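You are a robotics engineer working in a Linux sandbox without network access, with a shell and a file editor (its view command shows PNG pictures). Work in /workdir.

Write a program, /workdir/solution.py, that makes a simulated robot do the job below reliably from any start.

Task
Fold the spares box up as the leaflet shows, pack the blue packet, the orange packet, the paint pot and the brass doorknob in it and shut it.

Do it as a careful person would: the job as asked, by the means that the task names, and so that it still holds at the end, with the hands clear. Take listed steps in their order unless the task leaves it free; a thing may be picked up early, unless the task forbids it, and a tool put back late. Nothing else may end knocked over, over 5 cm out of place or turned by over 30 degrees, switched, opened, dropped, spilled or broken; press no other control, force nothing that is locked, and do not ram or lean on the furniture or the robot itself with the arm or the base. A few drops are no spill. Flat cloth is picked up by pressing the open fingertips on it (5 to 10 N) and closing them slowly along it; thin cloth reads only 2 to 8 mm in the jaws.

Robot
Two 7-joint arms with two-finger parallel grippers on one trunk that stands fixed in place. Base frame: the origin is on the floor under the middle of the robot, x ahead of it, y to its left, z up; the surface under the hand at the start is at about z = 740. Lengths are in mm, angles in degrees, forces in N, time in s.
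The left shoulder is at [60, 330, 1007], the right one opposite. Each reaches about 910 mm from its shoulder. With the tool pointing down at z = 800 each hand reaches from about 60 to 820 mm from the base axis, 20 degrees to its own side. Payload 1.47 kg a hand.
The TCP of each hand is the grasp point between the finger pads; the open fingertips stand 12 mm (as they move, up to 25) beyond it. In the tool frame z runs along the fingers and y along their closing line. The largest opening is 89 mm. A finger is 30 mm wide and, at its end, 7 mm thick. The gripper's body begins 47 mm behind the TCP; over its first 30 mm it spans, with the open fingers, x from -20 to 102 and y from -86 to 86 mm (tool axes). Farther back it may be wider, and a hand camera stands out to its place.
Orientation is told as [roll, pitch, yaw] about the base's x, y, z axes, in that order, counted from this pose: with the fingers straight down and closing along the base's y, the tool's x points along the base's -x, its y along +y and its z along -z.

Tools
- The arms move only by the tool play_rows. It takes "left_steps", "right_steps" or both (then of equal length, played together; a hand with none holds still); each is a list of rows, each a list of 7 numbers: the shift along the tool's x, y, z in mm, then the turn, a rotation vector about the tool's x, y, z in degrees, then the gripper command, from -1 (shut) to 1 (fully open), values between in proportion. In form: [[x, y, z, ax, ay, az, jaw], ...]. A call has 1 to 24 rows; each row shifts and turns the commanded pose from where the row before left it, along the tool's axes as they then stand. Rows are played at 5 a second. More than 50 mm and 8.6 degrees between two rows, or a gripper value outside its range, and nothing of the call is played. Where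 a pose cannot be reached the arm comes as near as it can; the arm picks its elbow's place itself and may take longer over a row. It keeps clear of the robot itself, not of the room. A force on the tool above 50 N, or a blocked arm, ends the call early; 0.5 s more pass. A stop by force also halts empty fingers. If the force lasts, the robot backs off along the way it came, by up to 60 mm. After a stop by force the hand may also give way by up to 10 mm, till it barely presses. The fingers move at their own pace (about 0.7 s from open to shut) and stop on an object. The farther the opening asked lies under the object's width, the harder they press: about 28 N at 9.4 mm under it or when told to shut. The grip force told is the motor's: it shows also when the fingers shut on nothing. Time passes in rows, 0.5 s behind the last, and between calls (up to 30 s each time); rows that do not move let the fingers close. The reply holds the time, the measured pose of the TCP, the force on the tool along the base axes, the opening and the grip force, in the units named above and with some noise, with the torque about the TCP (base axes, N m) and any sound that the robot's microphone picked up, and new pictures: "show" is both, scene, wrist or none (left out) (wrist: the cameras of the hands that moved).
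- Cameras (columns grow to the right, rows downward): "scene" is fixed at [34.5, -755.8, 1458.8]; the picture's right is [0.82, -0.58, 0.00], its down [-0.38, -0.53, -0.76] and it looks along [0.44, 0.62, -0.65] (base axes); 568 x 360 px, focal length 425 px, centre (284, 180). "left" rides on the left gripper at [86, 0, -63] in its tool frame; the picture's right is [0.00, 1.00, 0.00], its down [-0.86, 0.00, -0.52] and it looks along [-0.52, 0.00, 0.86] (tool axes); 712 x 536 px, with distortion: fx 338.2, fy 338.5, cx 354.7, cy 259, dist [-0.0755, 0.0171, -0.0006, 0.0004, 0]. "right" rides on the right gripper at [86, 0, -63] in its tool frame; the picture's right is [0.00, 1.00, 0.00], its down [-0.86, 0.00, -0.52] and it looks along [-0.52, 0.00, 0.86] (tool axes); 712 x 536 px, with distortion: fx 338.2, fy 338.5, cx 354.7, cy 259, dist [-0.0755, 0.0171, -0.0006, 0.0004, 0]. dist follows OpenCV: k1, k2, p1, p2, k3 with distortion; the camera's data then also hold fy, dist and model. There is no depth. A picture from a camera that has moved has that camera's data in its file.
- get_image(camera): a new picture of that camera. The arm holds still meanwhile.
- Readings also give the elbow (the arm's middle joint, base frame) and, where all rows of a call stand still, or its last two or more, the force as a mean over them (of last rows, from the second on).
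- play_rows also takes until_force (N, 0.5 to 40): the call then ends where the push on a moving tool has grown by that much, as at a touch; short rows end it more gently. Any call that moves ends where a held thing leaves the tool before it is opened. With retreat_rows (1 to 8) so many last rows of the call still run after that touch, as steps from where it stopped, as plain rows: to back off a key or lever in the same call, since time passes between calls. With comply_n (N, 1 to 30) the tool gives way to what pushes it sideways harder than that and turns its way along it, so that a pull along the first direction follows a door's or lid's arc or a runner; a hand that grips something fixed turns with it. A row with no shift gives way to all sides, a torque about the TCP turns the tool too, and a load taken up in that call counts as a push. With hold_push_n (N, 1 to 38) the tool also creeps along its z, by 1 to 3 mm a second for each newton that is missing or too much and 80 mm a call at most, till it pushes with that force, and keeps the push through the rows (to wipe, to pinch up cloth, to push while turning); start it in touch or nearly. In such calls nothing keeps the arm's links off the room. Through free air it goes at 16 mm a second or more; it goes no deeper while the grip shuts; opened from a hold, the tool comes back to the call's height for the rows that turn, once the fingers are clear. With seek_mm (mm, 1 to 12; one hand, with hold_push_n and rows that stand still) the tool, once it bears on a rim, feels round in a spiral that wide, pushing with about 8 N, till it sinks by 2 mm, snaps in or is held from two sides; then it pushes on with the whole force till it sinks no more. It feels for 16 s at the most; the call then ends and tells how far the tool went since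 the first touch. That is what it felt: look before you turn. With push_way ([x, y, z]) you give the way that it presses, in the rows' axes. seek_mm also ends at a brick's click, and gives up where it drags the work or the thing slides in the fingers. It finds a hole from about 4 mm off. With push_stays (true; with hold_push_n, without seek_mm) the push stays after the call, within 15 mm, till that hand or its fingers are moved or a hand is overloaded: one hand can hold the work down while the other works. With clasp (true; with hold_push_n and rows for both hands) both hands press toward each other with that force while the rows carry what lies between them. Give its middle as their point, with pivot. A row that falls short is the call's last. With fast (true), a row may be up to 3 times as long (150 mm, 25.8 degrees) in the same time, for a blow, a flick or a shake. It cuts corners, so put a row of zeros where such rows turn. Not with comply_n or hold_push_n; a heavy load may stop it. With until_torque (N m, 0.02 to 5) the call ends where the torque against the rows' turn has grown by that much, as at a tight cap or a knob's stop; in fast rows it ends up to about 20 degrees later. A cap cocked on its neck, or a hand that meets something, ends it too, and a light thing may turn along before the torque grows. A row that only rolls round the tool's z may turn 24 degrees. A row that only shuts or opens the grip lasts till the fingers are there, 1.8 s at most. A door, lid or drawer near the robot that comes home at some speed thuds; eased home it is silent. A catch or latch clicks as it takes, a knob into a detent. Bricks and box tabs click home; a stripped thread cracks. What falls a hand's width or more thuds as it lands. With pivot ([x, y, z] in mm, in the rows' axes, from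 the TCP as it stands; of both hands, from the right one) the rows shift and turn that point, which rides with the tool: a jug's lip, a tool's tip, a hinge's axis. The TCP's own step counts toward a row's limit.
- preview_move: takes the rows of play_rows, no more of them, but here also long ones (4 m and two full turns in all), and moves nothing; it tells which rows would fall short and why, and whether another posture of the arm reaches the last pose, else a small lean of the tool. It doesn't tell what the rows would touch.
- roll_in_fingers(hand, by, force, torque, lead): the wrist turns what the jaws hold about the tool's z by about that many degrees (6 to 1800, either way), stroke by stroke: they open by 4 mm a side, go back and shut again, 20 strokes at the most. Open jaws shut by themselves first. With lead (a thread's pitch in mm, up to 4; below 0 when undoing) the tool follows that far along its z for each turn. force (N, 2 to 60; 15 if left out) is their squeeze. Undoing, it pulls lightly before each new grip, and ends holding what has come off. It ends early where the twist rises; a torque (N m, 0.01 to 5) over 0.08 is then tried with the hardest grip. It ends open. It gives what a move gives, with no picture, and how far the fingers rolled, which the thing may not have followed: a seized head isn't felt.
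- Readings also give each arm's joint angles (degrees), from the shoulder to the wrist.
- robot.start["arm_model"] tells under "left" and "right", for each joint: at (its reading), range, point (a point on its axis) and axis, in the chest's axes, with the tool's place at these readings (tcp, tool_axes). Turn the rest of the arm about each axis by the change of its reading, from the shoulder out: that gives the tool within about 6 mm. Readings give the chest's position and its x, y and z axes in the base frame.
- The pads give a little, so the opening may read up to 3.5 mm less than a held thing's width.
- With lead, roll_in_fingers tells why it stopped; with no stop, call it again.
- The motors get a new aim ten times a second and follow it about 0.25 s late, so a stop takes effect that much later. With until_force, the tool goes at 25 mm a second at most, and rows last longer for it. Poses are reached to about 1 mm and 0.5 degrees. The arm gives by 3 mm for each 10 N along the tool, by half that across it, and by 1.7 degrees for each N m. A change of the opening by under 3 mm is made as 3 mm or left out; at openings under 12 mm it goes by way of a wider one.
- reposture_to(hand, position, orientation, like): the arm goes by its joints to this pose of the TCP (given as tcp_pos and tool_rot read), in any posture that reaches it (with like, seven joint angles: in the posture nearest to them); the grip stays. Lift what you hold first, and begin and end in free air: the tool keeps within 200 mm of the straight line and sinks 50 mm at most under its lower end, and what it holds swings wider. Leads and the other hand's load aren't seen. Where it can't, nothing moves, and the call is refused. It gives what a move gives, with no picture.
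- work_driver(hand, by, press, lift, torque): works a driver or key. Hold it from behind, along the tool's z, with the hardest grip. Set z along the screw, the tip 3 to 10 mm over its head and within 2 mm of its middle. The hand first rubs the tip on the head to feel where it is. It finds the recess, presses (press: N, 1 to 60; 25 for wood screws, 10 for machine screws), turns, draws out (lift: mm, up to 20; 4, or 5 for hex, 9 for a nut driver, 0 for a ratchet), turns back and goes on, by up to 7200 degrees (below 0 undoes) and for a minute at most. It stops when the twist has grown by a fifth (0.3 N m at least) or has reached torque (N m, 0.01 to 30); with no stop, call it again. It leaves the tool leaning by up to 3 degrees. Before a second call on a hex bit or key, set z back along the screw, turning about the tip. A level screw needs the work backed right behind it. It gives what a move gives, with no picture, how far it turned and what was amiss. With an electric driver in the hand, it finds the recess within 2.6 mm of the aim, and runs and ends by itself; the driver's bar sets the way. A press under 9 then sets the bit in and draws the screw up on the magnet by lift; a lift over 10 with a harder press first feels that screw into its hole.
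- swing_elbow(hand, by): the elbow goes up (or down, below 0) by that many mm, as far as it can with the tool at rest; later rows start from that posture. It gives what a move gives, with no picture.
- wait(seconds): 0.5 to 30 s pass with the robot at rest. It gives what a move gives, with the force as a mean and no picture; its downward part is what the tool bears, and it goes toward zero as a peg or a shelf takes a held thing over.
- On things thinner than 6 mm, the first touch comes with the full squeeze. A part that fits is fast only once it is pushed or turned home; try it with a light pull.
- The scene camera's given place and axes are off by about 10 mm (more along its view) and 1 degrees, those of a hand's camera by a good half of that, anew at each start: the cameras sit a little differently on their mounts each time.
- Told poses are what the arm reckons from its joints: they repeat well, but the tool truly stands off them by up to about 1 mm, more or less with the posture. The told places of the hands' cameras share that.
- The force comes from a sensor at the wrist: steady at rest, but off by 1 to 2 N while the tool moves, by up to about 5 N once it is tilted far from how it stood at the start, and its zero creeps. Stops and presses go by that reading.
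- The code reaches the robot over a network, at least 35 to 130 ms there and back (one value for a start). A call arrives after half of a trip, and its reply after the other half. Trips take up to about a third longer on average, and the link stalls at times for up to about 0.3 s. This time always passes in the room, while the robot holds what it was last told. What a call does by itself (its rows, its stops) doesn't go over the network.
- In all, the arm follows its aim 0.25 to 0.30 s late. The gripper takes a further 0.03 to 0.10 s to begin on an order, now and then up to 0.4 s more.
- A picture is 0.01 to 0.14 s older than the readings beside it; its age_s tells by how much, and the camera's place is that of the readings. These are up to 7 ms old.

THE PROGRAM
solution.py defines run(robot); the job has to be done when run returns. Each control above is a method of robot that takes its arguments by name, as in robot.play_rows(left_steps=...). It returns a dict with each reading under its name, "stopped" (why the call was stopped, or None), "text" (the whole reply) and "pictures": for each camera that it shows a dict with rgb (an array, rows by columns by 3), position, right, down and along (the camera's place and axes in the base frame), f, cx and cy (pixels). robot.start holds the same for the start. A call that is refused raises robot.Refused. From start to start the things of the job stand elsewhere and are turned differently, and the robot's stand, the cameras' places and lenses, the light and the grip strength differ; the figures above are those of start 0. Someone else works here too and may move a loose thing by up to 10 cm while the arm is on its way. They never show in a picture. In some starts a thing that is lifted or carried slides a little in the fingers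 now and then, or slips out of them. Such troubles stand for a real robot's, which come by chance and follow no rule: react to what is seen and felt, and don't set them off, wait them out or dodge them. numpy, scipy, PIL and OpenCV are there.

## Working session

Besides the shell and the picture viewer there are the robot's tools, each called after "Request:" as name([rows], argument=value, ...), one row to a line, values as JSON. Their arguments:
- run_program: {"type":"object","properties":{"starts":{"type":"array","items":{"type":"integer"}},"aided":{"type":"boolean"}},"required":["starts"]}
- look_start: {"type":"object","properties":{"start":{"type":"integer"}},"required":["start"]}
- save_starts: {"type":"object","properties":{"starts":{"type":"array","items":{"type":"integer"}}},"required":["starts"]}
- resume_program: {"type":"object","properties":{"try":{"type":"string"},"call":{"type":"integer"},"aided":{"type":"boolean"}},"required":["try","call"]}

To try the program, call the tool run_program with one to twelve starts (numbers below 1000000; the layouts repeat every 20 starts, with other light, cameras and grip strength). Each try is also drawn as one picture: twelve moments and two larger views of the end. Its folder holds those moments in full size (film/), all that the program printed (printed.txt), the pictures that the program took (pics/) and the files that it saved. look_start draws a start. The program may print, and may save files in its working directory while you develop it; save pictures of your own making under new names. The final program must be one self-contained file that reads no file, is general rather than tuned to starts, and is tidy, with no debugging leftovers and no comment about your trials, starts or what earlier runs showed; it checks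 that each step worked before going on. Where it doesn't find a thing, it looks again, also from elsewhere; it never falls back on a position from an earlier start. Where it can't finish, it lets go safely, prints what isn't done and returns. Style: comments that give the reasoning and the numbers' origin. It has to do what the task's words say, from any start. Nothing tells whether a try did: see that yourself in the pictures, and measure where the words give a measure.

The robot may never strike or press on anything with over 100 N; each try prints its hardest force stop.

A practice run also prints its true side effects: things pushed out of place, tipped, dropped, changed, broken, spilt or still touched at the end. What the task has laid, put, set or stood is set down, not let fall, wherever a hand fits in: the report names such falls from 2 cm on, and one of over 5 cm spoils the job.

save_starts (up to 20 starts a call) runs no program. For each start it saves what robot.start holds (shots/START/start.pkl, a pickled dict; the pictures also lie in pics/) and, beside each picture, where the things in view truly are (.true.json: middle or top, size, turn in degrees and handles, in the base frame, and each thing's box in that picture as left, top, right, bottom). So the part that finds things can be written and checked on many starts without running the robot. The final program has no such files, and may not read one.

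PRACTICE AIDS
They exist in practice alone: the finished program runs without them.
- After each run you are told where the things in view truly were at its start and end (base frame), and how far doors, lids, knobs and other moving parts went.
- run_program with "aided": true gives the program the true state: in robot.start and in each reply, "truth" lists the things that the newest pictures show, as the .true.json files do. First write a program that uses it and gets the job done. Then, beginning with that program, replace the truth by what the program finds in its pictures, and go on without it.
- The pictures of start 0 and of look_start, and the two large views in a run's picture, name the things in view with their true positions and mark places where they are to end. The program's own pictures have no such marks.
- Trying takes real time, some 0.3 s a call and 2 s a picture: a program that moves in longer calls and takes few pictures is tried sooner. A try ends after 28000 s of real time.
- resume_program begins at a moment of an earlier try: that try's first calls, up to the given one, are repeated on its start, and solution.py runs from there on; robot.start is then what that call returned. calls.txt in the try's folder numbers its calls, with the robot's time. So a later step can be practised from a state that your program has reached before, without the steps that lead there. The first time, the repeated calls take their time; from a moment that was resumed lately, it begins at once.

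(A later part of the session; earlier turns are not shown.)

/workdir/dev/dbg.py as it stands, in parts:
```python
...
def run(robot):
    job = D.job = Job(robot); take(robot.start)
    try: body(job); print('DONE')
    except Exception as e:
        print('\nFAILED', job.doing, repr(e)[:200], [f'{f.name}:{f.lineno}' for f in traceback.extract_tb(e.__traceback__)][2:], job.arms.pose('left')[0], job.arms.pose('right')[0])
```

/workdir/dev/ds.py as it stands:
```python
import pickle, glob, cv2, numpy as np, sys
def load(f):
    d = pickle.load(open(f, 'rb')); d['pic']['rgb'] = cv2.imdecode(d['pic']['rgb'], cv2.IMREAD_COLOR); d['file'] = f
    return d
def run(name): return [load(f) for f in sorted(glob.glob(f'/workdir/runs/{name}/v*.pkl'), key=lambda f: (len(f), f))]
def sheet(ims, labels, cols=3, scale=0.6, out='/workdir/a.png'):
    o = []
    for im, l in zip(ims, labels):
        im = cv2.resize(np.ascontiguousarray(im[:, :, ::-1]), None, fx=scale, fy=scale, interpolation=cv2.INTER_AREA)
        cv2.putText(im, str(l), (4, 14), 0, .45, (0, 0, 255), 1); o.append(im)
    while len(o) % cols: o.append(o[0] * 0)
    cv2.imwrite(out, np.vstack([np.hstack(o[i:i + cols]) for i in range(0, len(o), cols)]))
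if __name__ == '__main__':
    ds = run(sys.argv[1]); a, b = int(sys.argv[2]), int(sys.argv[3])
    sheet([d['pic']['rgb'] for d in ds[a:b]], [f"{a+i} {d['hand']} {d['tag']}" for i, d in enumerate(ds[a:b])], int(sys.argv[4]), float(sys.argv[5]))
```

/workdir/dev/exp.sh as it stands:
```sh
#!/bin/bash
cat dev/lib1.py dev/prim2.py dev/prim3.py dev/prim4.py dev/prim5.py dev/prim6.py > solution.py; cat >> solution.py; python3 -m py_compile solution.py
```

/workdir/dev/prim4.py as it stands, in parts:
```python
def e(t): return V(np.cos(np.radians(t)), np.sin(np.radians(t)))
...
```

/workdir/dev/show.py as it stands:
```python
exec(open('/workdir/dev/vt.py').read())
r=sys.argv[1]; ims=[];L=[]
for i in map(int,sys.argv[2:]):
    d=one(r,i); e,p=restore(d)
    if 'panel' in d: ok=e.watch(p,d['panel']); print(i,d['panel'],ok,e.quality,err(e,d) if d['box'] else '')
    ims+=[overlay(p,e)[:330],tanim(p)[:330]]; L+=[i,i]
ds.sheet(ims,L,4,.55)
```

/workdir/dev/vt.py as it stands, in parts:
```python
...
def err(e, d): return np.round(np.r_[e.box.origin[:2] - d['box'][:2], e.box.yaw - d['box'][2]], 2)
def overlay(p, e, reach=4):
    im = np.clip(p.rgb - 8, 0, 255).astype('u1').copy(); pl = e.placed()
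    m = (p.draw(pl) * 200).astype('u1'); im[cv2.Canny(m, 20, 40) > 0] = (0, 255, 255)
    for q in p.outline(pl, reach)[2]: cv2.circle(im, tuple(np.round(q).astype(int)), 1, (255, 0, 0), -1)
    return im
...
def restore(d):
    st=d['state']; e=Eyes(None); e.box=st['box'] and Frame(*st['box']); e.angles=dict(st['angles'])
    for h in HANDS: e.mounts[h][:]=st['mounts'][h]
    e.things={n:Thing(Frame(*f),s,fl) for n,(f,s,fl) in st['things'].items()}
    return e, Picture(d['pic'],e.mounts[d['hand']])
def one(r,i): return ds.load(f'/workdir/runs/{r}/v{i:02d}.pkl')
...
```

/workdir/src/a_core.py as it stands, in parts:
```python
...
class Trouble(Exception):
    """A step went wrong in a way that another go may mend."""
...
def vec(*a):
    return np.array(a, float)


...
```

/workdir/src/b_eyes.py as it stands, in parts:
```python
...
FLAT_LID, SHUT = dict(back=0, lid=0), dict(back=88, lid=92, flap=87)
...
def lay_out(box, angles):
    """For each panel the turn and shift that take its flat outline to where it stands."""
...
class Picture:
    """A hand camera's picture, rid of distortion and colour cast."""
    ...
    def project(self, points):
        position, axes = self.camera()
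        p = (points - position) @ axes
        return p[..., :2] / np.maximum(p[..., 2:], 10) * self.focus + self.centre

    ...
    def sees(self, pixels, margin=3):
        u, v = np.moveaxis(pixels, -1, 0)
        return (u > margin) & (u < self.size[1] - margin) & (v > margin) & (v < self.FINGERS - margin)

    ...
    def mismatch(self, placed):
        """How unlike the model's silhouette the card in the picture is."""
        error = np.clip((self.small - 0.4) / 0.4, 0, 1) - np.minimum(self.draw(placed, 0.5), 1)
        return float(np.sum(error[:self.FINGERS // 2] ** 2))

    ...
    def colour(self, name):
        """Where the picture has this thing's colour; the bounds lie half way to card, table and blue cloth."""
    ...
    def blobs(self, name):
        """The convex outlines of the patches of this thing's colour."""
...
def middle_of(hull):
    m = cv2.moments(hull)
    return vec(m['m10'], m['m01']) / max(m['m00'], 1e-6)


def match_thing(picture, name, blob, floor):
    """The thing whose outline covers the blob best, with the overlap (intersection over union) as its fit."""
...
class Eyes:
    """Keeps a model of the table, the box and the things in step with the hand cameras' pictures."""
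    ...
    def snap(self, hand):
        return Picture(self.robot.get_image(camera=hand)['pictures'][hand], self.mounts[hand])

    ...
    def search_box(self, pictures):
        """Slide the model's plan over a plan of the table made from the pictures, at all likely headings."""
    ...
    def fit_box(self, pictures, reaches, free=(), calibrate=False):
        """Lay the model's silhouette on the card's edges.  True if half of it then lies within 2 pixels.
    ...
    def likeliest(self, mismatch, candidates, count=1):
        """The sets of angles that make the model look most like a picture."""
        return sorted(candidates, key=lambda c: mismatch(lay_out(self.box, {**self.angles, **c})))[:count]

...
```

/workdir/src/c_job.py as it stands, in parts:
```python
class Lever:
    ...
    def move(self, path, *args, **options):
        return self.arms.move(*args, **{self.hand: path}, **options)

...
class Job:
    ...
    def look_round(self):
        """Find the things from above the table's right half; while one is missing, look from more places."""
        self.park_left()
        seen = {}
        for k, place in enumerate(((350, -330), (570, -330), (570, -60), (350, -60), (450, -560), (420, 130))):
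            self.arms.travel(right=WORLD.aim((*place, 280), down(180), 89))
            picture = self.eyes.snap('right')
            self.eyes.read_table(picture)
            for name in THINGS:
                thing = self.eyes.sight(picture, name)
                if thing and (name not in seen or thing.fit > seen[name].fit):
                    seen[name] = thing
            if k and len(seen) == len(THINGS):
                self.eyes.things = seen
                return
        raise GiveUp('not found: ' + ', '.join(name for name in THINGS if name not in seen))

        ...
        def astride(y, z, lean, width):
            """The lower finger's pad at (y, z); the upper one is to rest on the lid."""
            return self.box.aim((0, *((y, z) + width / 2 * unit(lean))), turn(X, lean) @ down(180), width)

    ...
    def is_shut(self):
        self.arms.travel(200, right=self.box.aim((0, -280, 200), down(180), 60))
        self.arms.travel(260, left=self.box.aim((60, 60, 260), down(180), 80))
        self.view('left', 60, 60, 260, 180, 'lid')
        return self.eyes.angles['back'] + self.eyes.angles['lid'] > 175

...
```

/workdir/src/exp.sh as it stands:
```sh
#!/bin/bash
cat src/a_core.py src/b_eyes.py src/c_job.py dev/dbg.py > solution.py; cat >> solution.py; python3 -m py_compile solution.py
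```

Request:
resume_program(try="055_start0", call=365, aided=true)

```text
start 0: the program ran to its end; ended at 794 s after 50 calls; force stops 0; side effects: none; picture: runs/056_start0/film.png
truly, at the start (base frame, mm): spares box middle [424.0, -71.0, 741.0], turned 11.0 degrees; blue packet middle [622.0, -232.0, 751.0], turned 94.0 degrees; spares box inside top [424.0, -70.0, 743.0], turned 11.0 degrees; orange packet middle [368.0, -450.0, 752.0], turned 44.0 degrees; paint pot middle [613.0, -321.0, 758.0], turned -11.0 degrees; brass doorknob middle [423.0, -282.0, 755.0], turned -98.0 degrees; spares box right back ear middle [510.0, 63.0, 741.0], turned to 0.0 degrees (shut 90.0, open 0.0); spares box right side middle [532.0, -49.0, 741.0], turned to 0.0 degrees (shut 90.0, open 0.0); spares box back wall middle [401.0, 42.0, 741.0], turned to -0.0 degrees (shut 90.0, open 0.0); spares box right lid wing middle [478.0, 174.0, 741.0], turned to 0.0 degrees (shut 90.0, open 0.0); spares box leaflet middle [735.0, 200.0, 873.0], turned -88.0 degrees; spares box lid middle [379.0, 151.0, 741.0], turned to 0.0 degrees (shut 90.0, open 0.0); spares box right front ear middle [555.0, -165.0, 741.0], turned to -0.0 degrees (shut 90.0, open 0.0); spares box front wall middle [447.0, -185.0, 741.0], turned to -0.0 degrees (shut 90.0, open 0.0); spares box left back ear middle [293.0, 20.0, 741.0], turned to 0.0 degrees (shut 90.0, open 0.0); spares box left side middle [315.0, -93.0, 741.0], turned to 0.0 degrees (shut 90.0, open 0.0)
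truly, at the end (base frame, mm): spares box middle [401.0, -56.0, 741.0], turned 0.0 degrees; spares box inside top [401.0, -55.0, 743.0], turned 0.0 degrees; spares box wall top middle [402.0, -145.0, 790.0], turned to 90.2 degrees (shut 90.0, open 0.0); spares box lid flap middle [401.0, -137.0, 770.0], turned to 86.9 degrees (shut 90.0, open 0.0); spares box lid middle [401.0, -49.0, 789.0], turned to 92.7 degrees (shut 90.0, open 0.0); spares box right lid wing middle [481.0, -52.0, 771.0], turned to 98.0 degrees (shut 90.0, open 0.0); spares box inner wall middle [401.0, -141.0, 766.0], turned to 89.0 degrees (shut 90.0, open 0.0); spares box right side middle [488.0, -56.0, 766.0], turned to 90.4 degrees (shut 90.0, open 0.0); spares box front wall middle [402.0, -148.0, 766.0], turned to 89.4 degrees (shut 90.0, open 0.0); spares box right back ear middle [460.0, 32.0, 765.0], turned to 89.4 degrees (shut 90.0, open 0.0); spares box left lid wing middle [322.0, -53.0, 771.0], turned to 97.8 degrees (shut 90.0, open 0.0); spares box left side middle [315.0, -57.0, 766.0], turned to 91.2 degrees (shut 90.0, open 0.0); spares box back wall middle [401.0, 36.0, 766.0], turned to 87.4 degrees (shut 90.0, open 0.0); spares box leaflet middle [735.0, 200.0, 873.0], turned -88.0 degrees
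truly, parts that move: spares box right back ear turns from 90 (shut) to 0 (open) degrees: 0 at the start, 0 to 90 on the way, 89.4 at the end; spares box right side turns from 90 (shut) to 0 (open) degrees: 0 at the start, 0 to 90.5 on the way, 90.4 at the end; spares box back wall turns from 90 (shut) to 0 (open) degrees: -0 at the start, -0.1 to 90.5 on the way, 87.4 at the end; spares box right lid wing turns from 90 (shut) to 0 (open) degrees: 0 at the start, 0 to 169.1 on the way, 98 at the end; spares box lid turns from 90 (shut) to 0 (open) degrees: 0 at the start, 0 to 92.7 on the way, 92.7 at the end; spares box right front ear turns from 90 (shut) to 0 (open) degrees: -0 at the start, -0 to 90 on the way, 89.6 at the end; spares box front wall turns from 90 (shut) to 0 (open) degrees: -0 at the start, -0 to 90.5 on the way, 89.4 at the end; spares box left back ear turns from 90 (shut) to 0 (open) degrees: 0 at the start, 0 to 90.1 on the way, 89.5 at the end
2 b88/87 l89/93; DONE
```

```bash
cd /workdir && python3 dev/ds.py 056_start0 1 7 3 0.6; cat dev/vt.py
```

```text
import sys, time; sys.path.insert(0,'/workdir/dev'); import ds
exec(open('/workdir/src/a_core.py').read()); exec(open('/workdir/src/b_eyes.py').read())
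LR = {1: 'right', -1: 'left'}
NAMES = {'front': 'front wall', 'top': 'wall top', 'inner': 'inner wall', 'back': 'back wall', 'lid': 'lid', 'flap': 'lid flap'}
for s in (1, -1):
    NAMES['side', s] = LR[s] + ' side'; NAMES['wing', s] = LR[s] + ' lid wing'
    NAMES['ear', s, 1] = LR[s] + ' back ear'; NAMES['ear', s, -1] = LR[s] + ' front ear'
def tangles(d): 
    a = dict.fromkeys(PANELS, 0.0); a.update({k: d['truth'][n]['now'] for k, n in NAMES.items() if n in d['truth'] and abs(d['truth'][n]['now']) > .5}); return a
def err(e, d): return np.round(np.r_[e.box.origin[:2] - d['box'][:2], e.box.yaw - d['box'][2]], 2)
def overlay(p, e, reach=4):
    im = np.clip(p.rgb - 8, 0, 255).astype('u1').copy(); pl = e.placed()
    m = (p.draw(pl) * 200).astype('u1'); im[cv2.Canny(m, 20, 40) > 0] = (0, 255, 255)
    for q in p.outline(pl, reach)[2]: cv2.circle(im, tuple(np.round(q).astype(int)), 1, (255, 0, 0), -1)
    return im
def calibrate(D):
    e = Eyes(None); P = [Picture(d['pic'], e.mounts[d['hand']]) for d in D[:8]]
    e.search_box(P[:2]); e0 = err(e, D[0]); e.fit_box(P[:2], (16, 8)); e1 = err(e, D[0])
    ok = e.fit_box(P, (24, 12, 6, 4), True)
    return e, P, (e0, e1, ok)
def restore(d):
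    st=d['state']; e=Eyes(None); e.box=st['box'] and Frame(*st['box']); e.angles=dict(st['angles'])
    for h in HANDS: e.mounts[h][:]=st['mounts'][h]
    e.things={n:Thing(Frame(*f),s,fl) for n,(f,s,fl) in st['things'].items()}
    return e, Picture(d['pic'],e.mounts[d['hand']])
def one(r,i): return ds.load(f'/workdir/runs/{r}/v{i:02d}.pkl')
def tanim(p): return np.dstack([np.clip(p.tan*120,0,255).astype('u1')]*3)
```

View /workdir/a.png

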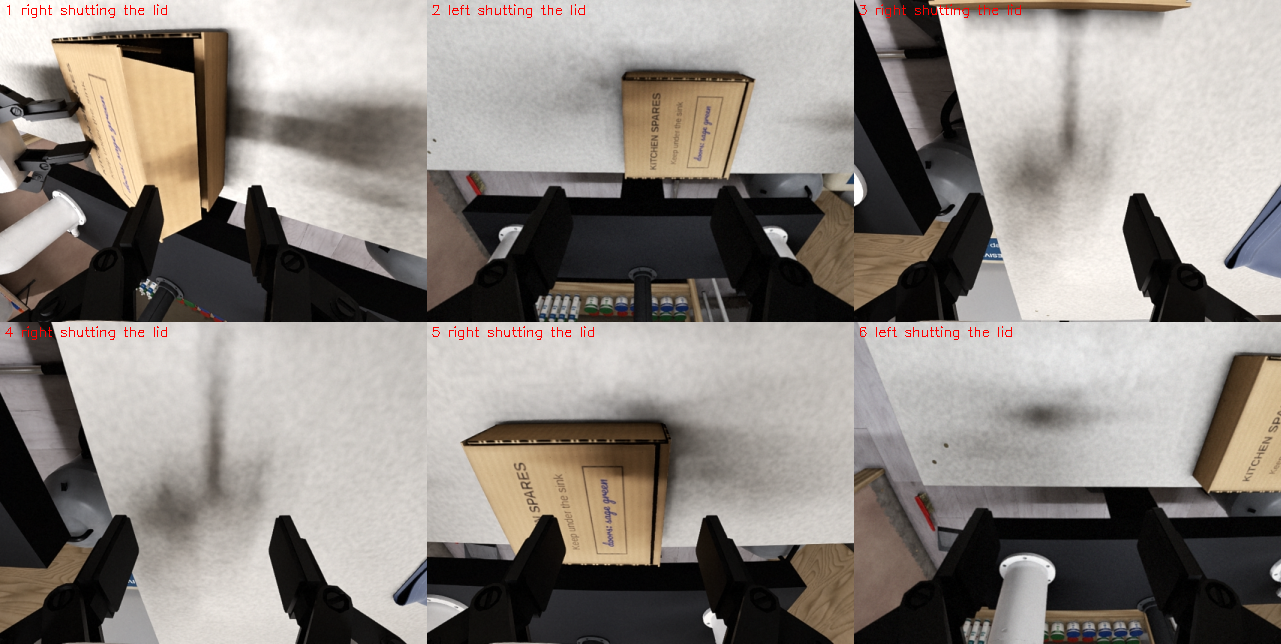

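```bash
cd /workdir && python3 - <<'EOF'
p='src/c_job.py'; s=open(p).read()
s=s.replace("""        self.eyes.snap('right')
        arms.move(20, right=[astride(-108""","""        over = dict(back=90, lid=70)
        if self.eyes.likeliest(self.eyes.snap('right').mismatch, [FLAT_LID, dict(back=48, lid=30), over]) != [over]:
            raise Trouble('the lid has not come up')
        arms.move(20, right=[astride(-108""")
s=s.replace("self.eyes.angles['lid'] > 175","self.eyes.angles['lid'] > 172")
open(p,'w').write(s)
EOF
python3 - <<'EOF'
exec(open('/workdir/dev/vt.py').read())
d=one('056_start0',1); e,p=restore(d)
for c in [FLAT_LID, dict(back=48, lid=30), dict(back=90,lid=70), dict(back=90,lid=50), dict(back=90,lid=90)]: print(c, p.mismatch(lay_out(e.box,{**e.angles,**c})))
EOF
src/exp.sh </dev/null
```

```text
{'back': 0, 'lid': 0} 6024.95654296875
{'back': 48, 'lid': 30} 7705.53515625
{'back': 90, 'lid': 70} 1828.299560546875
{'back': 90, 'lid': 50} 7673.869140625
{'back': 90, 'lid': 90} 1807.9547119140625
```

Request:
run_program(starts=[1,7,9,12], aided=true)

```text
start 1: the program ran to its end; ended at 650 s after 372 calls; force stops 8, the hardest at 64 N; side effects: none; picture: runs/057_start1/film.png
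truly, at the start (base frame, mm): spares box middle [384.0, -38.0, 741.0], turned 16.0 degrees; blue packet middle [607.0, -370.0, 751.0], turned 95.0 degrees; spares box inside top [384.0, -37.0, 743.0], turned 16.0 degrees; orange packet middle [577.0, -211.0, 752.0], turned 144.0 degrees; paint pot middle [505.0, -300.0, 758.0], turned 154.0 degrees; brass doorknob middle [416.0, -390.0, 755.0], turned 128.0 degrees; spares box right side middle [490.0, -7.0, 741.0], turned to 0.0 degrees (shut 90.0, open 0.0); spares box right front ear middle [523.0, -120.0, 741.0], turned to -0.0 degrees (shut 90.0, open 0.0); spares box right back ear middle [458.0, 103.0, 741.0], turned to 0.0 degrees (shut 90.0, open 0.0); spares box front wall middle [417.0, -149.0, 741.0], turned to -0.0 degrees (shut 90.0, open 0.0); spares box back wall middle [352.0, 73.0, 741.0], turned to -0.0 degrees (shut 90.0, open 0.0); spares box wall top middle [424.0, -176.0, 741.0], turned to -0.0 degrees (shut 90.0, open 0.0); spares box inner wall middle [432.0, -202.0, 741.0], turned to 0.0 degrees (shut 90.0, open 0.0); spares box left side middle [278.0, -69.0, 741.0], turned to 0.0 degrees (shut 90.0, open 0.0); spares box left front ear middle [311.0, -182.0, 741.0], turned to -0.0 degrees (shut 90.0, open 0.0); spares box left back ear middle [246.0, 41.0, 741.0], turned to 0.0 degrees (shut 90.0, open 0.0)
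truly, at the end (base frame, mm): spares box middle [355.0, 429.0, 742.0], turned -5.0 degrees; blue packet middle [328.0, 280.0, 768.0], turned 85.0 degrees; spares box inside top [355.0, 430.0, 743.0], turned -5.0 degrees; orange packet middle [563.0, -519.0, 752.0], turned 180.0 degrees; paint pot middle [518.0, -429.0, 758.0], turned 154.0 degrees; brass doorknob middle [416.0, -390.0, 755.0], turned 128.0 degrees; spares box inner wall middle [345.0, 320.0, 807.0], turned to 8.6 degrees (shut 90.0, open 0.0); spares box wall top middle [344.0, 309.0, 783.0], turned to 55.7 degrees (shut 90.0, open 0.0); spares box front wall middle [345.0, 322.0, 761.0], turned to 51.5 degrees (shut 90.0, open 0.0); spares box right front ear middle [403.0, 335.0, 766.0], turned to 89.3 degrees (shut 90.0, open 0.0); spares box left front ear middle [239.0, 328.0, 765.0], turned to -39.8 degrees (shut 90.0, open 0.0); spares box left side middle [268.0, 436.0, 766.0], turned to 88.4 degrees (shut 90.0, open 0.0); spares box right side middle [441.0, 421.0, 766.0], turned to 90.0 degrees (shut 90.0, open 0.0); spares box left back ear middle [303.0, 522.0, 766.0], turned to 89.8 degrees (shut 90.0, open 0.0); spares box right back ear middle [422.0, 511.0, 766.0], turned to 90.3 degrees (shut 90.0, open 0.0); spares box back wall middle [365.0, 544.0, 741.0], turned to -0.9 degrees (shut 90.0, open 0.0)
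truly, parts that move: spares box right side turns from 90 (shut) to 0 (open) degrees: 0 at the start, 0 to 158.5 on the way, 90 at the end; spares box right front ear turns from 90 (shut) to 0 (open) degrees: -0 at the start, -70.7 to 157.3 on the way, 89.3 at the end; spares box right back ear turns from 90 (shut) to 0 (open) degrees: 0 at the start, -70.6 to 158.4 on the way, 90.3 at the end; spares box front wall turns from 90 (shut) to 0 (open) degrees: -0 at the start, -0 to 89.4 on the way, 51.5 at the end; spares box back wall turns from 90 (shut) to 0 (open) degrees: -0 at the start, -0.9 to -0 on the way, -0.9 at the end; spares box wall top turns from 90 (shut) to 0 (open) degrees: -0 at the start, -0 to 98.6 on the way, 55.7 at the end; spares box inner wall turns from 90 (shut) to 0 (open) degrees: 0 at the start, 0 to 21 on the way, 8.6 at the end; spares box left side turns from 90 (shut) to 0 (open) degrees: 0 at the start, 0 to 159.2 on the way, 88.4 at the end
g: stopped in row 4 (left hand): the force on the tool passed its limit at 63 N (the readings are from after the stop) (hand on the other arm); 
packing: stopped in row 4 (left hand): the force on the tool passed its limit at 57 N (the readings are from after the stop) (hand on the other arm); 
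packing: stopped in row 4 (left hand): the force on the tool passed its limit at 60 N (the readings are from after the stop) (hand on the other arm); 
packing: stopped in row 3 (left hand): the force on the tool passed its limit at 61 N (the readings are from after the stop) (hand on the other arm); 
packing: stopped in row 3 (left hand): the force on the tool passed its limit at 53 N (the readings are from after the stop) (hand on the other arm); 
64 [-7,-32]; AGAIN packing; packing: stopped in row 4 (right hand): the force on the tool passed its limit at 52 N (the readings are from after the stop) (hand on the other arm);
65 [-6,-32]; AGAIN packing; blu nan; 69 [-5,-35]; AGAIN packing; blu -1.0; packing: right hand out of reach, approached as far as the arm can: row 6 (row 6: the arm would meet the other arm; short by 7.0 mm and 0.0 degrees)
packing: right hand out of reach, approached as far as the arm can: row 2 (row 2: the arm would meet the other arm; short by 30.0 mm and 0.0 degrees)
packing: right hand out of reach, approached as far as the arm can: row 2 (row 2: the arm would meet the other arm; short by 36.0 mm and 0.0 degrees)
packing: right hand out of reach, approached as far as the arm can: row 2 (row 2: the arm would meet the other arm; short by 36.0 mm and 0.0 degrees)
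packing: right hand out of reach, approached as far as the arm can: row 2 (row 2: the arm would meet the other arm; short by 36.0 mm and 0.0 degrees)
packing: right hand out of reach, approached as far as the arm can: row 2 (row 2: the arm would meet the other arm; short by 36.0 mm and 0.0 degrees)
packing: right hand out of reach, approached as far as the arm can: row 2 (row 2: the arm would meet the other arm; short by 36.0 mm and 0.0 degrees)
packing: right hand out of reach, approached as far as the arm can: row 2 (row 2: the arm would meet the other arm; short by 36.0 mm and 0.0 degrees)
packing: right hand out of reach, approached as far as the arm can: row 2 (row 2: the arm would meet the other arm; short by 36.0 mm and 0.0 degrees)

FAILED packing GiveUp('it does not come right') ['work:1253', 'pack:1177', 'ensure:1304', 'ensure:771'] [ 370.1  372.2 1020.5] [331.6 287.1 907.2]

start 7: the program ran to its end; ended at 550 s after 288 calls; force stops 0; side effects: none; picture: runs/057_start7/film.png
truly, at the start (base frame, mm): spares box middle [349.0, 213.0, 741.0], turned 10.0 degrees; blue packet middle [403.0, -170.0, 751.0], turned 3.0 degrees; spares box inside top [349.0, 215.0, 743.0], turned 10.0 degrees; orange packet middle [346.0, -52.0, 752.0], turned 12.0 degrees; paint pot middle [476.0, -149.0, 758.0], turned -80.0 degrees; brass doorknob middle [582.0, -33.0, 755.0], turned 61.0 degrees; spares box right side middle [458.0, 232.0, 741.0], turned to 0.0 degrees (shut 90.0, open 0.0); spares box right front ear middle [478.0, 117.0, 741.0], turned to -0.0 degrees (shut 90.0, open 0.0); spares box front wall middle [369.0, 99.0, 741.0], turned to -0.0 degrees (shut 90.0, open 0.0); spares box wall top middle [374.0, 72.0, 741.0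], turned to -0.0 degrees (shut 90.0, open 0.0); spares box right back ear middle [438.0, 346.0, 741.0], turned to 0.0 degrees (shut 90.0, open 0.0); spares box back wall middle [329.0, 327.0, 741.0], turned to -0.0 degrees (shut 90.0, open 0.0); spares box inner wall middle [379.0, 46.0, 741.0], turned to 0.0 degrees (shut 90.0, open 0.0); spares box left side middle [240.0, 194.0, 741.0], turned to 0.0 degrees (shut 90.0, open 0.0); spares box left front ear middle [261.0, 78.0, 741.0], turned to -0.0 degrees (shut 90.0, open 0.0); spares box left back ear middle [220.0, 308.0, 741.0], turned to 0.0 degrees (shut 90.0, open 0.0)
truly, at the end (base frame, mm): spares box middle [377.0, -39.0, 742.0], turned 0.0 degrees; blue packet middle [406.0, -377.0, 751.0], turned 0.0 degrees; spares box inside top [377.0, -37.0, 743.0], turned 0.0 degrees; orange packet middle [302.0, -378.0, 752.0], turned 0.0 degrees; paint pot middle [509.0, -377.0, 758.0], turned -79.0 degrees; brass doorknob middle [467.0, -468.0, 755.0], turned 61.0 degrees; spares box inner wall middle [377.0, -160.0, 804.0], turned to -0.6 degrees (shut 90.0, open 0.0); spares box wall top middle [377.0, -165.0, 778.0], turned to 57.9 degrees (shut 90.0, open 0.0); spares box lid flap middle [378.0, 281.0, 759.0], turned to 65.9 degrees (shut 90.0, open 0.0); spares box right lid wing middle [458.0, 190.0, 760.0], turned to 97.0 degrees (shut 90.0, open 0.0); spares box right front ear middle [483.0, -152.0, 763.0], turned to -34.0 degrees (shut 90.0, open 0.0); spares box front wall middle [377.0, -148.0, 758.0], turned to 43.0 degrees (shut 90.0, open 0.0); spares box lid middle [378.0, 187.0, 741.0], turned to 0.0 degrees (shut 90.0, open 0.0); spares box left lid wing middle [299.0, 191.0, 760.0],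 turned to 98.2 degrees (shut 90.0, open 0.0); spares box left front ear middle [270.0, -150.0, 763.0], turned to -38.6 degrees (shut 90.0, open 0.0); spares box right back ear middle [440.0, 51.0, 769.0], turned to 86.3 degrees (shut 90.0, open 0.0)
truly, parts that move: spares box right side turns from 90 (shut) to 0 (open) degrees: 0 at the start, 0 to 157.8 on the way, 82.7 at the end; spares box right front ear turns from 90 (shut) to 0 (open) degrees: -0 at the start, -68.6 to -0 on the way, -34 at the end; spares box front wall turns from 90 (shut) to 0 (open) degrees: -0 at the start, -0 to 88.5 on the way, 43 at the end; spares box wall top turns from 90 (shut) to 0 (open) degrees: -0 at the start, -0 to 124.7 on the way, 57.9 at the end; spares box right back ear turns from 90 (shut) to 0 (open) degrees: 0 at the start, -68.6 to 156.3 on the way, 86.3 at the end; spares box back wall turns from 90 (shut) to 0 (open) degrees: -0 at the start, -0.1 to 0.1 on the way, -0 at the end; spares box inner wall turns from 90 (shut) to 0 (open) degrees: 0 at the start, -0.7 to 8.2 on the way, -0.6 at the end; spares box left side turns from 90 (shut) to 0 (open) degrees: 0 at the start, 0 to 158.7 on the way, 83.4 at the end
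cal 0.82 q 0.86 [-0.8 -0.5] 0.0 n 12; edge 190.0 n 20; 22!! [23,-2]; at [373. -67.] 0.2; 30 [-2,2] s90/90; 32 [-0,2] s92/91; 34 e90/90; 36 e86/90; 37 e87/-38; 38 e88/-34; 40 f48/49 t56/64 i29/1; 41 [-0,-25] f81/43 t15/58 i0/-1; 42!! [-0,-25] w0/0; 46 w98/97; 48 w99/98; 50 f63/66; 51!!; 54!!; 57!!; 
FAILED packing GiveUp('the box does not look as it should') ['work:1253', 'pack:1177', 'ensure:1304', 'ensure:764', 'packed:1168', 'view:809'] [ 430.4  249.8 1051.7] [ 429.3 -249.9 1053.3]

start 9: the program ran to its end; ended at 45 s after 33 calls; force stops 0; side effects: none; picture: runs/057_start9/film.png
truly, at the start (base frame, mm): spares box middle [382.0, 44.0, 741.0], turned 16.0 degrees; blue packet middle [366.0, -435.0, 751.0], turned 6.0 degrees; spares box inside top [382.0, 45.0, 743.0], turned 16.0 degrees; orange packet middle [473.0, -287.0, 752.0], turned -32.0 degrees; paint pot middle [401.0, -204.0, 758.0], turned -29.0 degrees; brass doorknob middle [350.0, -277.0, 755.0], turned -111.0 degrees; spares box right front ear middle [521.0, -39.0, 741.0], turned to -0.0 degrees (shut 90.0, open 0.0); spares box right side middle [489.0, 74.0, 741.0], turned to 0.0 degrees (shut 90.0, open 0.0); spares box front wall middle [414.0, -68.0, 741.0], turned to -0.0 degrees (shut 90.0, open 0.0); spares box wall top middle [422.0, -94.0, 741.0], turned to -0.0 degrees (shut 90.0, open 0.0); spares box inner wall middle [429.0, -120.0, 741.0], turned to 0.0 degrees (shut 90.0, open 0.0); spares box left front ear middle [309.0, -100.0, 741.0], turned to -0.0 degrees (shut 90.0, open 0.0); spares box right back ear middle [456.0, 185.0, 741.0], turned to 0.0 degrees (shut 90.0, open 0.0); spares box left side middle [276.0, 13.0, 741.0], turned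 to 0.0 degrees (shut 90.0, open 0.0); spares box back wall middle [350.0, 155.0, 741.0], turned to -0.0 degrees (shut 90.0, open 0.0); spares box leaflet middle [698.0, 191.0, 873.0], turned -92.0 degrees
truly, at the end (base frame, mm): spares box middle [382.0, 44.0, 741.0], turned 16.0 degrees; blue packet middle [366.0, -435.0, 751.0], turned 6.0 degrees; spares box inside top [382.0, 45.0, 743.0], turned 16.0 degrees; orange packet middle [473.0, -287.0, 752.0], turned -32.0 degrees; paint pot middle [401.0, -204.0, 758.0], turned -29.0 degrees; brass doorknob middle [350.0, -277.0, 755.0], turned -111.0 degrees; spares box lid flap middle [290.0, 363.0, 741.0], turned to 0.0 degrees (shut 90.0, open 0.0); spares box right lid wing middle [415.0, 292.0, 741.0], turned to 0.0 degrees (shut 90.0, open 0.0); spares box right back ear middle [456.0, 185.0, 741.0], turned to 0.0 degrees (shut 90.0, open 0.0); spares box lid middle [320.0, 261.0, 741.0], turned to 0.0 degrees (shut 90.0, open 0.0); spares box back wall middle [350.0, 155.0, 741.0], turned to -0.0 degrees (shut 90.0, open 0.0); spares box right side middle [489.0, 74.0, 741.0], turned to 0.0 degrees (shut 90.0, open 0.0); spares box left lid wing middle [222.0, 236.0, 741.0], turned to 0.0 degrees (shut 90.0, open 0.0); spares box left back ear middle [244.0, 124.0, 741.0], turned to 0.0 degrees (shut 90.0, open 0.0); spares box left side middle [276.0, 13.0, 741.0], turned to 0.0 degrees (shut 90.0, open 0.0); spares box leaflet middle [698.0, 191.0, 873.0], turned -92.0 degrees
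truly, parts that move: spares box right front ear turns from 90 (shut) to 0 (open) degrees: -0 at the start, -0 to -0 on the way, -0 at the end; spares box right side turns from 90 (shut) to 0 (open) degrees: 0 at the start, 0 to 0 on the way, 0 at the end; spares box front wall turns from 90 (shut) to 0 (open) degrees: -0 at the start, -0 to -0 on the way, -0 at the end; spares box wall top turns from 90 (shut) to 0 (open) degrees: -0 at the start, -0 to -0 on the way, -0 at the end; spares box inner wall turns from 90 (shut) to 0 (open) degrees: 0 at the start, 0 to 0 on the way, 0 at the end; spares box left front ear turns from 90 (shut) to 0 (open) degrees: -0 at the start, -0 to -0 on the way, -0 at the end; spares box right back ear turns from 90 (shut) to 0 (open) degrees: 0 at the start, 0 to 0 on the way, 0 at the end; spares box left side turns from 90 (shut) to 0 (open) degrees: 0 at the start, 0 to 0 on the way, 0 at the end
cal 0.84 q 0.64 [-0.1 -0.5] 0.3 n 12; 
FAILED making room for the blank GiveUp('not found: paint pot') ['work:1242', 'make_room:1000', 'ensure:1304', 'ensure:764', 'clear:991', 'look_round:833'] [ 350.1  380.4 1013.8] [ 420.2  131.4 1031.7]

start 12: the program ran to its end; ended at 63 s after 56 calls; force stops 0; side effects: none; picture: runs/057_start12/film.png
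truly, at the start (base frame, mm): spares box middle [400.0, 136.0, 741.0], turned 23.0 degrees; blue packet middle [466.0, -208.0, 751.0], turned 70.0 degrees; spares box inside top [400.0, 138.0, 743.0], turned 23.0 degrees; orange packet middle [262.0, -276.0, 752.0], turned 84.0 degrees; paint pot middle [533.0, -169.0, 758.0], turned -161.0 degrees; brass doorknob middle [366.0, -118.0, 755.0], turned -68.0 degrees; spares box left side middle [298.0, 94.0, 741.0], turned to 0.0 degrees (shut 90.0, open 0.0); spares box front wall middle [445.0, 29.0, 741.0], turned to -0.0 degrees (shut 90.0, open 0.0); spares box left front ear middle [344.0, -15.0, 741.0], turned to -0.0 degrees (shut 90.0, open 0.0); spares box wall top middle [455.0, 4.0, 741.0], turned to -0.0 degrees (shut 90.0, open 0.0); spares box inner wall middle [466.0, -21.0, 741.0], turned to 0.0 degrees (shut 90.0, open 0.0); spares box right side middle [502.0, 179.0, 741.0], turned to 0.0 degrees (shut 90.0, open 0.0); spares box back wall middle [356.0, 243.0, 741.0], turned to -0.0 degrees (shut 90.0, open 0.0); spares box left back ear middle [254.0, 200.0, 741.0], turned to 0.0 degrees (shut 90.0, open 0.0); spares box right front ear middle [548.0, 71.0, 741.0], turned to -0.0 degrees (shut 90.0, open 0.0); spares box right back ear middle [458.0, 285.0, 741.0], turned to 0.0 degrees (shut 90.0, open 0.0)
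truly, at the end (base frame, mm): spares box middle [400.0, 136.0, 741.0], turned 23.0 degrees; blue packet middle [466.0, -208.0, 751.0], turned 70.0 degrees; spares box inside top [400.0, 138.0, 743.0], turned 23.0 degrees; paint pot middle [533.0, -169.0, 758.0], turned -161.0 degrees; brass doorknob middle [366.0, -118.0, 755.0], turned -68.0 degrees; spares box lid middle [313.0, 345.0, 741.0], turned to 0.0 degrees (shut 90.0, open 0.0); spares box front wall middle [445.0, 29.0, 741.0], turned to -0.0 degrees (shut 90.0, open 0.0); spares box wall top middle [455.0, 4.0, 741.0], turned to -0.0 degrees (shut 90.0, open 0.0); spares box inner wall middle [466.0, -21.0, 741.0], turned to 0.0 degrees (shut 90.0, open 0.0); spares box left lid wing middle [219.0, 309.0, 741.0], turned to 0.0 degrees (shut 90.0, open 0.0); spares box right lid wing middle [405.0, 387.0, 741.0], turned to 0.0 degrees (shut 90.0, open 0.0); spares box lid flap middle [272.0, 443.0, 741.0], turned to 0.0 degrees (shut 90.0, open 0.0); spares box right front ear middle [548.0, 71.0, 741.0], turned to -0.0 degrees (shut 90.0, open 0.0); spares box left front ear middle [344.0, -15.0, 741.0], turned to -0.0 degrees (shut 90.0, open 0.0); spares box back wall middle [356.0, 243.0, 741.0], turned to -0.0 degrees (shut 90.0, open 0.0); spares box right side middle [502.0, 179.0, 741.0], turned to 0.0 degrees (shut 90.0, open 0.0)
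truly, parts that move: spares box left side turns from 90 (shut) to 0 (open) degrees: 0 at the start, 0 to 0 on the way, 0 at the end; spares box front wall turns from 90 (shut) to 0 (open) degrees: -0 at the start, -0 to -0 on the way, -0 at the end; spares box left front ear turns from 90 (shut) to 0 (open) degrees: -0 at the start, -0 to -0 on the way, -0 at the end; spares box wall top turns from 90 (shut) to 0 (open) degrees: -0 at the start, -0 to -0 on the way, -0 at the end; spares box inner wall turns from 90 (shut) to 0 (open) degrees: 0 at the start, 0 to 0 on the way, 0 at the end; spares box right side turns from 90 (shut) to 0 (open) degrees: 0 at the start, 0 to 0 on the way, 0 at the end; spares box back wall turns from 90 (shut) to 0 (open) degrees: -0 at the start, -0 to -0 on the way, -0 at the end; spares box left back ear turns from 90 (shut) to 0 (open) degrees: 0 at the start, 0 to 0 on the way, 0 at the end

FAILED finding the blank GiveUp('the views of the blank do not agree') ['work:1241', 'cal:1313', 'calibrate:799'] [311.  347.  951.6] [444.4  33.4 952.6]
```

```bash
cd /workdir && cat runs/057_start1/printed.txt | cut -c1-900 | head -5; cat dev/replay.py; python3 dev/show.py 057_start7 33 35 37 38 39 40 41 42
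```

```text
cal 0.85 q 0.72 [-0.2 -0.5] 0.0 n 12; edge 238.0 n 18; at [390. -59.] -0.1; 25 s90/90; 27 s92/91; 29 e88/90; 31 e89/91; 32 e87/-39; 34 e93/90; 36 [1,2] f80/51 t0/56 i0/8; 38 w99/98; 40 w95/94; 42 f64/65; 43 [-1,5]; blu 2.0; 47!! [20,-188]; 50 [-1,7]; blu nan; packing: the grip is empty
blu 1.0; 61!! [22,-187]; packing: stopped in row 12 (left hand): the force on the tool passed its limit at 64 N (the readings are from after the stop) (hand on the other arm);
packing: stopped in row 4 (left hand): the force on the tool passed its limit at 63 N (the readings are from after the stop) (hand on the other arm); 
packing: stopped in row 4 (left hand): the force on the tool passed its limit at 63 N (the readings are from after the stop) (hand on the other arm); 
packing: stopped in row 4 (left hand): the force on the tool passed its limit at 57 N (the readings are from after the stop) (hand on the other arm); 
exec(open('/workdir/dev/vt.py').read())
# replay the watches of a run with the present code, carrying the state along
np.set_printoptions(suppress=True, linewidth=200)
bad=[]
for r in sys.argv[1:]:
    D=ds.run(r); e=None; out=[]
    for i,d in enumerate(D):
        if 'panel' not in d: continue
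        if e is None: e,_=restore(d)
        if np.linalg.norm(err(e,d))>12 or abs(err(e,d)[2])>2: e.box=Frame(*(vec(*d['box'])+(4,-3,1.5)))
        p=Picture(d['pic'],e.mounts[d['hand']]); tag=d['panel']; ta=tangles(d); t=time.time()
        ok=e.watch(p,tag); t=time.time()-t
        if tag=='front' and e.angles['front']>84: e.angles.update(LATCHED|dict.fromkeys(SIDES,90))
        c=p.cast(vec(356,150),0); tb=Frame(*d['box']); le=(e.box.world(tb.local(c))-c)[:2]
        names={'front':['front','top','inner'],'lid':['back','lid']}.get(tag,[tag]) if tag else []
        isbad=not ok or abs(le).max()>2.5 or any(abs(e.angles[n]-ta[n])>6 for n in names if ta[n]>=0)
        if isbad or len(sys.argv)==2: out.append(f"{i}{d['hand'][0]}{'' if ok else '!!'} {le[0]:.1f},{le[1]:.1f},{err(e,d)[2]:.1f}"+''.join(f" {(n if isinstance(n,str) else n[0])[:2]} {e.angles[n]:.0f}/{ta[n]:.0f}" for n in names)+(f' {t:.0f}s' if t>2 else ''))
        if isbad: bad.append((overlay(p,e)[:330],f'{r} {i}'))
    print(r,' | '.join(out))
if bad: ds.sheet([b[0] for b in bad[:12]],[b[1] for b in bad[:12]],3,.65)
33 ('ear', -1, 1) True [(109, 114)] [-0.44  1.3   0.27]
35 ('ear', 1, 1) True [(104, 105)] [-0.51  0.86  0.33]
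37 ('ear', -1, -1) True [(107, 123)] [-1.14 -0.94  0.31]
38 ('ear', 1, -1) True [(94, 100)] [-1.53 -1.42  0.14]
39 front True [(117, 160)] [-0.32 -1.2  -0.03]
40 front True [(114, 163)] [-0.35  0.23 -0.05]
41 front True [(137, 177)] [-1.100e-01 -2.506e+01  2.000e-02]
42 ('wing', 1) False [(35, 110)] [-1.100e-01 -2.506e+01  2.000e-02]
```

View /workdir/a.png

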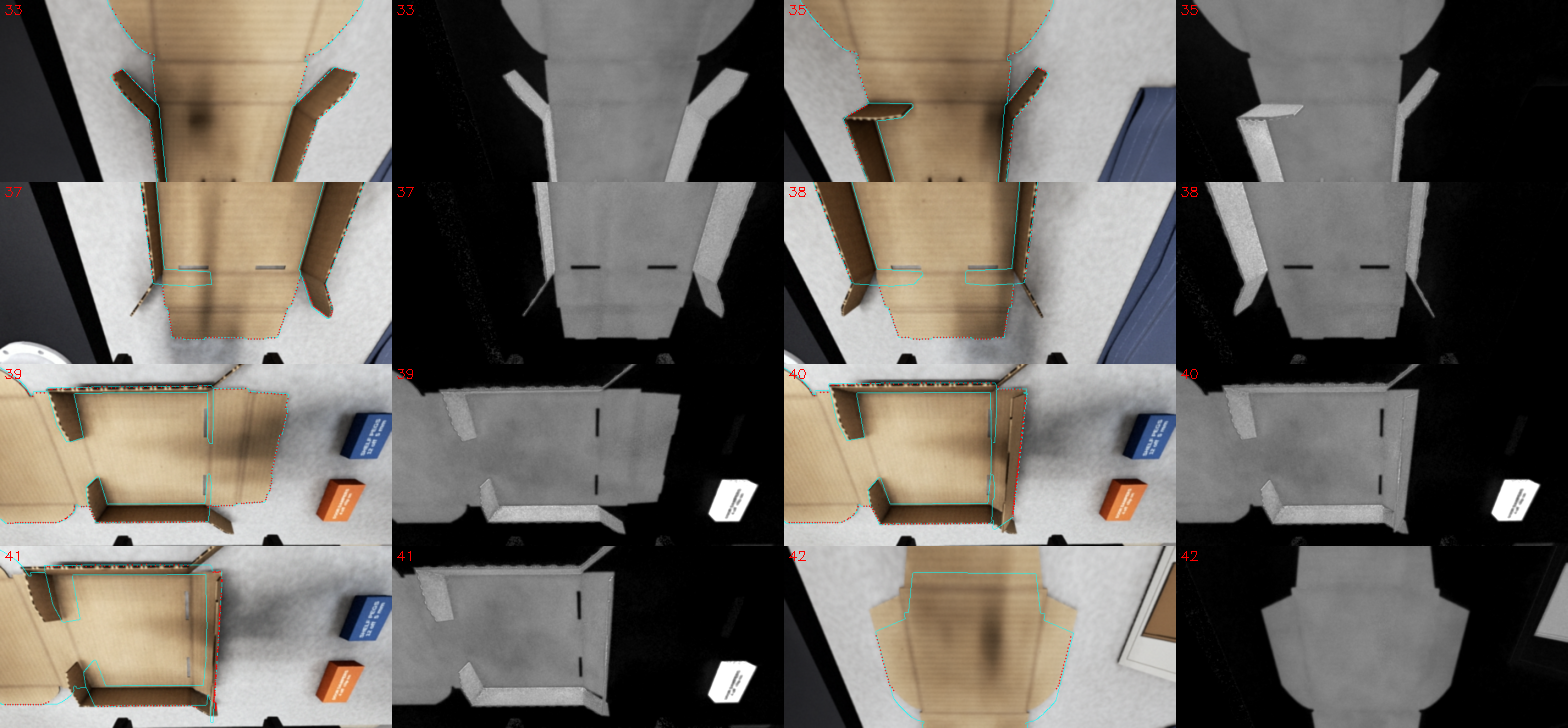

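```bash
cd /workdir && python3 - <<'EOF'
exec(open('/workdir/dev/vt.py').read())
D=ds.run('057_start12'); print(len(D))
e=Eyes(None); P=[Picture(d['pic'],e.mounts[d['hand']]) for d in D[:12]]
print(e.search_box(P[:2]), e.score); e.fit_box(P[:2],(16,8)); print(err(e,D[0]))
print(e.fit_box(P[2:],(24,12,6,4),calibrate=True), e.quality, err(e,D[0]))
ims=[overlay(p,e)[:330] for p in P[2:]]; L=list(range(2,12))
D=ds.run('057_start9')
for i in (12,15):
    e,p=restore(D[i]); im=np.clip(p.rgb-8,0,255).astype('u1'); im[p.colour('paint pot')]=(255,0,255); ims.append(im[:330]); L.append(i)
ds.sheet(ims,L,3,.65)
for i in range(12,18):
    e,p=restore(D[i]); t=D[i]['truth'].get('paint pot'); q=p.project(vec(*t['centre'][:2],776)); 
    if p.sees(q):
        u,v=q.astype(int); c=p.rgb[v-3:v+4,u-3:u+4].reshape(-1,3).mean(0); print(i,q.round(),c.round(),np.log(c[0]/c[1]).round(3),np.log(c[1]/c[2]).round(3),p.white.round(),[(round(match_thing(p,'paint pot',b,0).fit,2),middle_of(b).round()) for b in p.blobs('paint pot')])
EOF
```

```text
36
True 0.7848536968231201
[-0.98 -8.37  0.05]
False [(116, 132), (114, 122), (40, 73), (57, 93), (13, 61), (40, 54), (49, 96), (13, 70), (104, 151), (99, 120)] [ 1.7  -0.55  0.32]
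12 [210.  96.] [262. 262. 263.] -0.0 -0.002 [262. 262. 262.] [(0.11, array([228.,  91.])), (0.27, array([209., 518.])), (0.74, array([307., 531.]))]
15 [525.  99.] [214. 249. 253.] -0.154 -0.017 [259. 249. 237.] [(0.17, array([505.,  95.])), (0.27, array([262., 522.])), (0.2, array([383., 533.]))]
17 [707. 179.] [262. 262. 263.] -0.002 -0.002 [262. 262. 261.] [(0.38, array([695., 171.])), (0.27, array([301., 523.])), (0.23, array([406., 534.]))]
```

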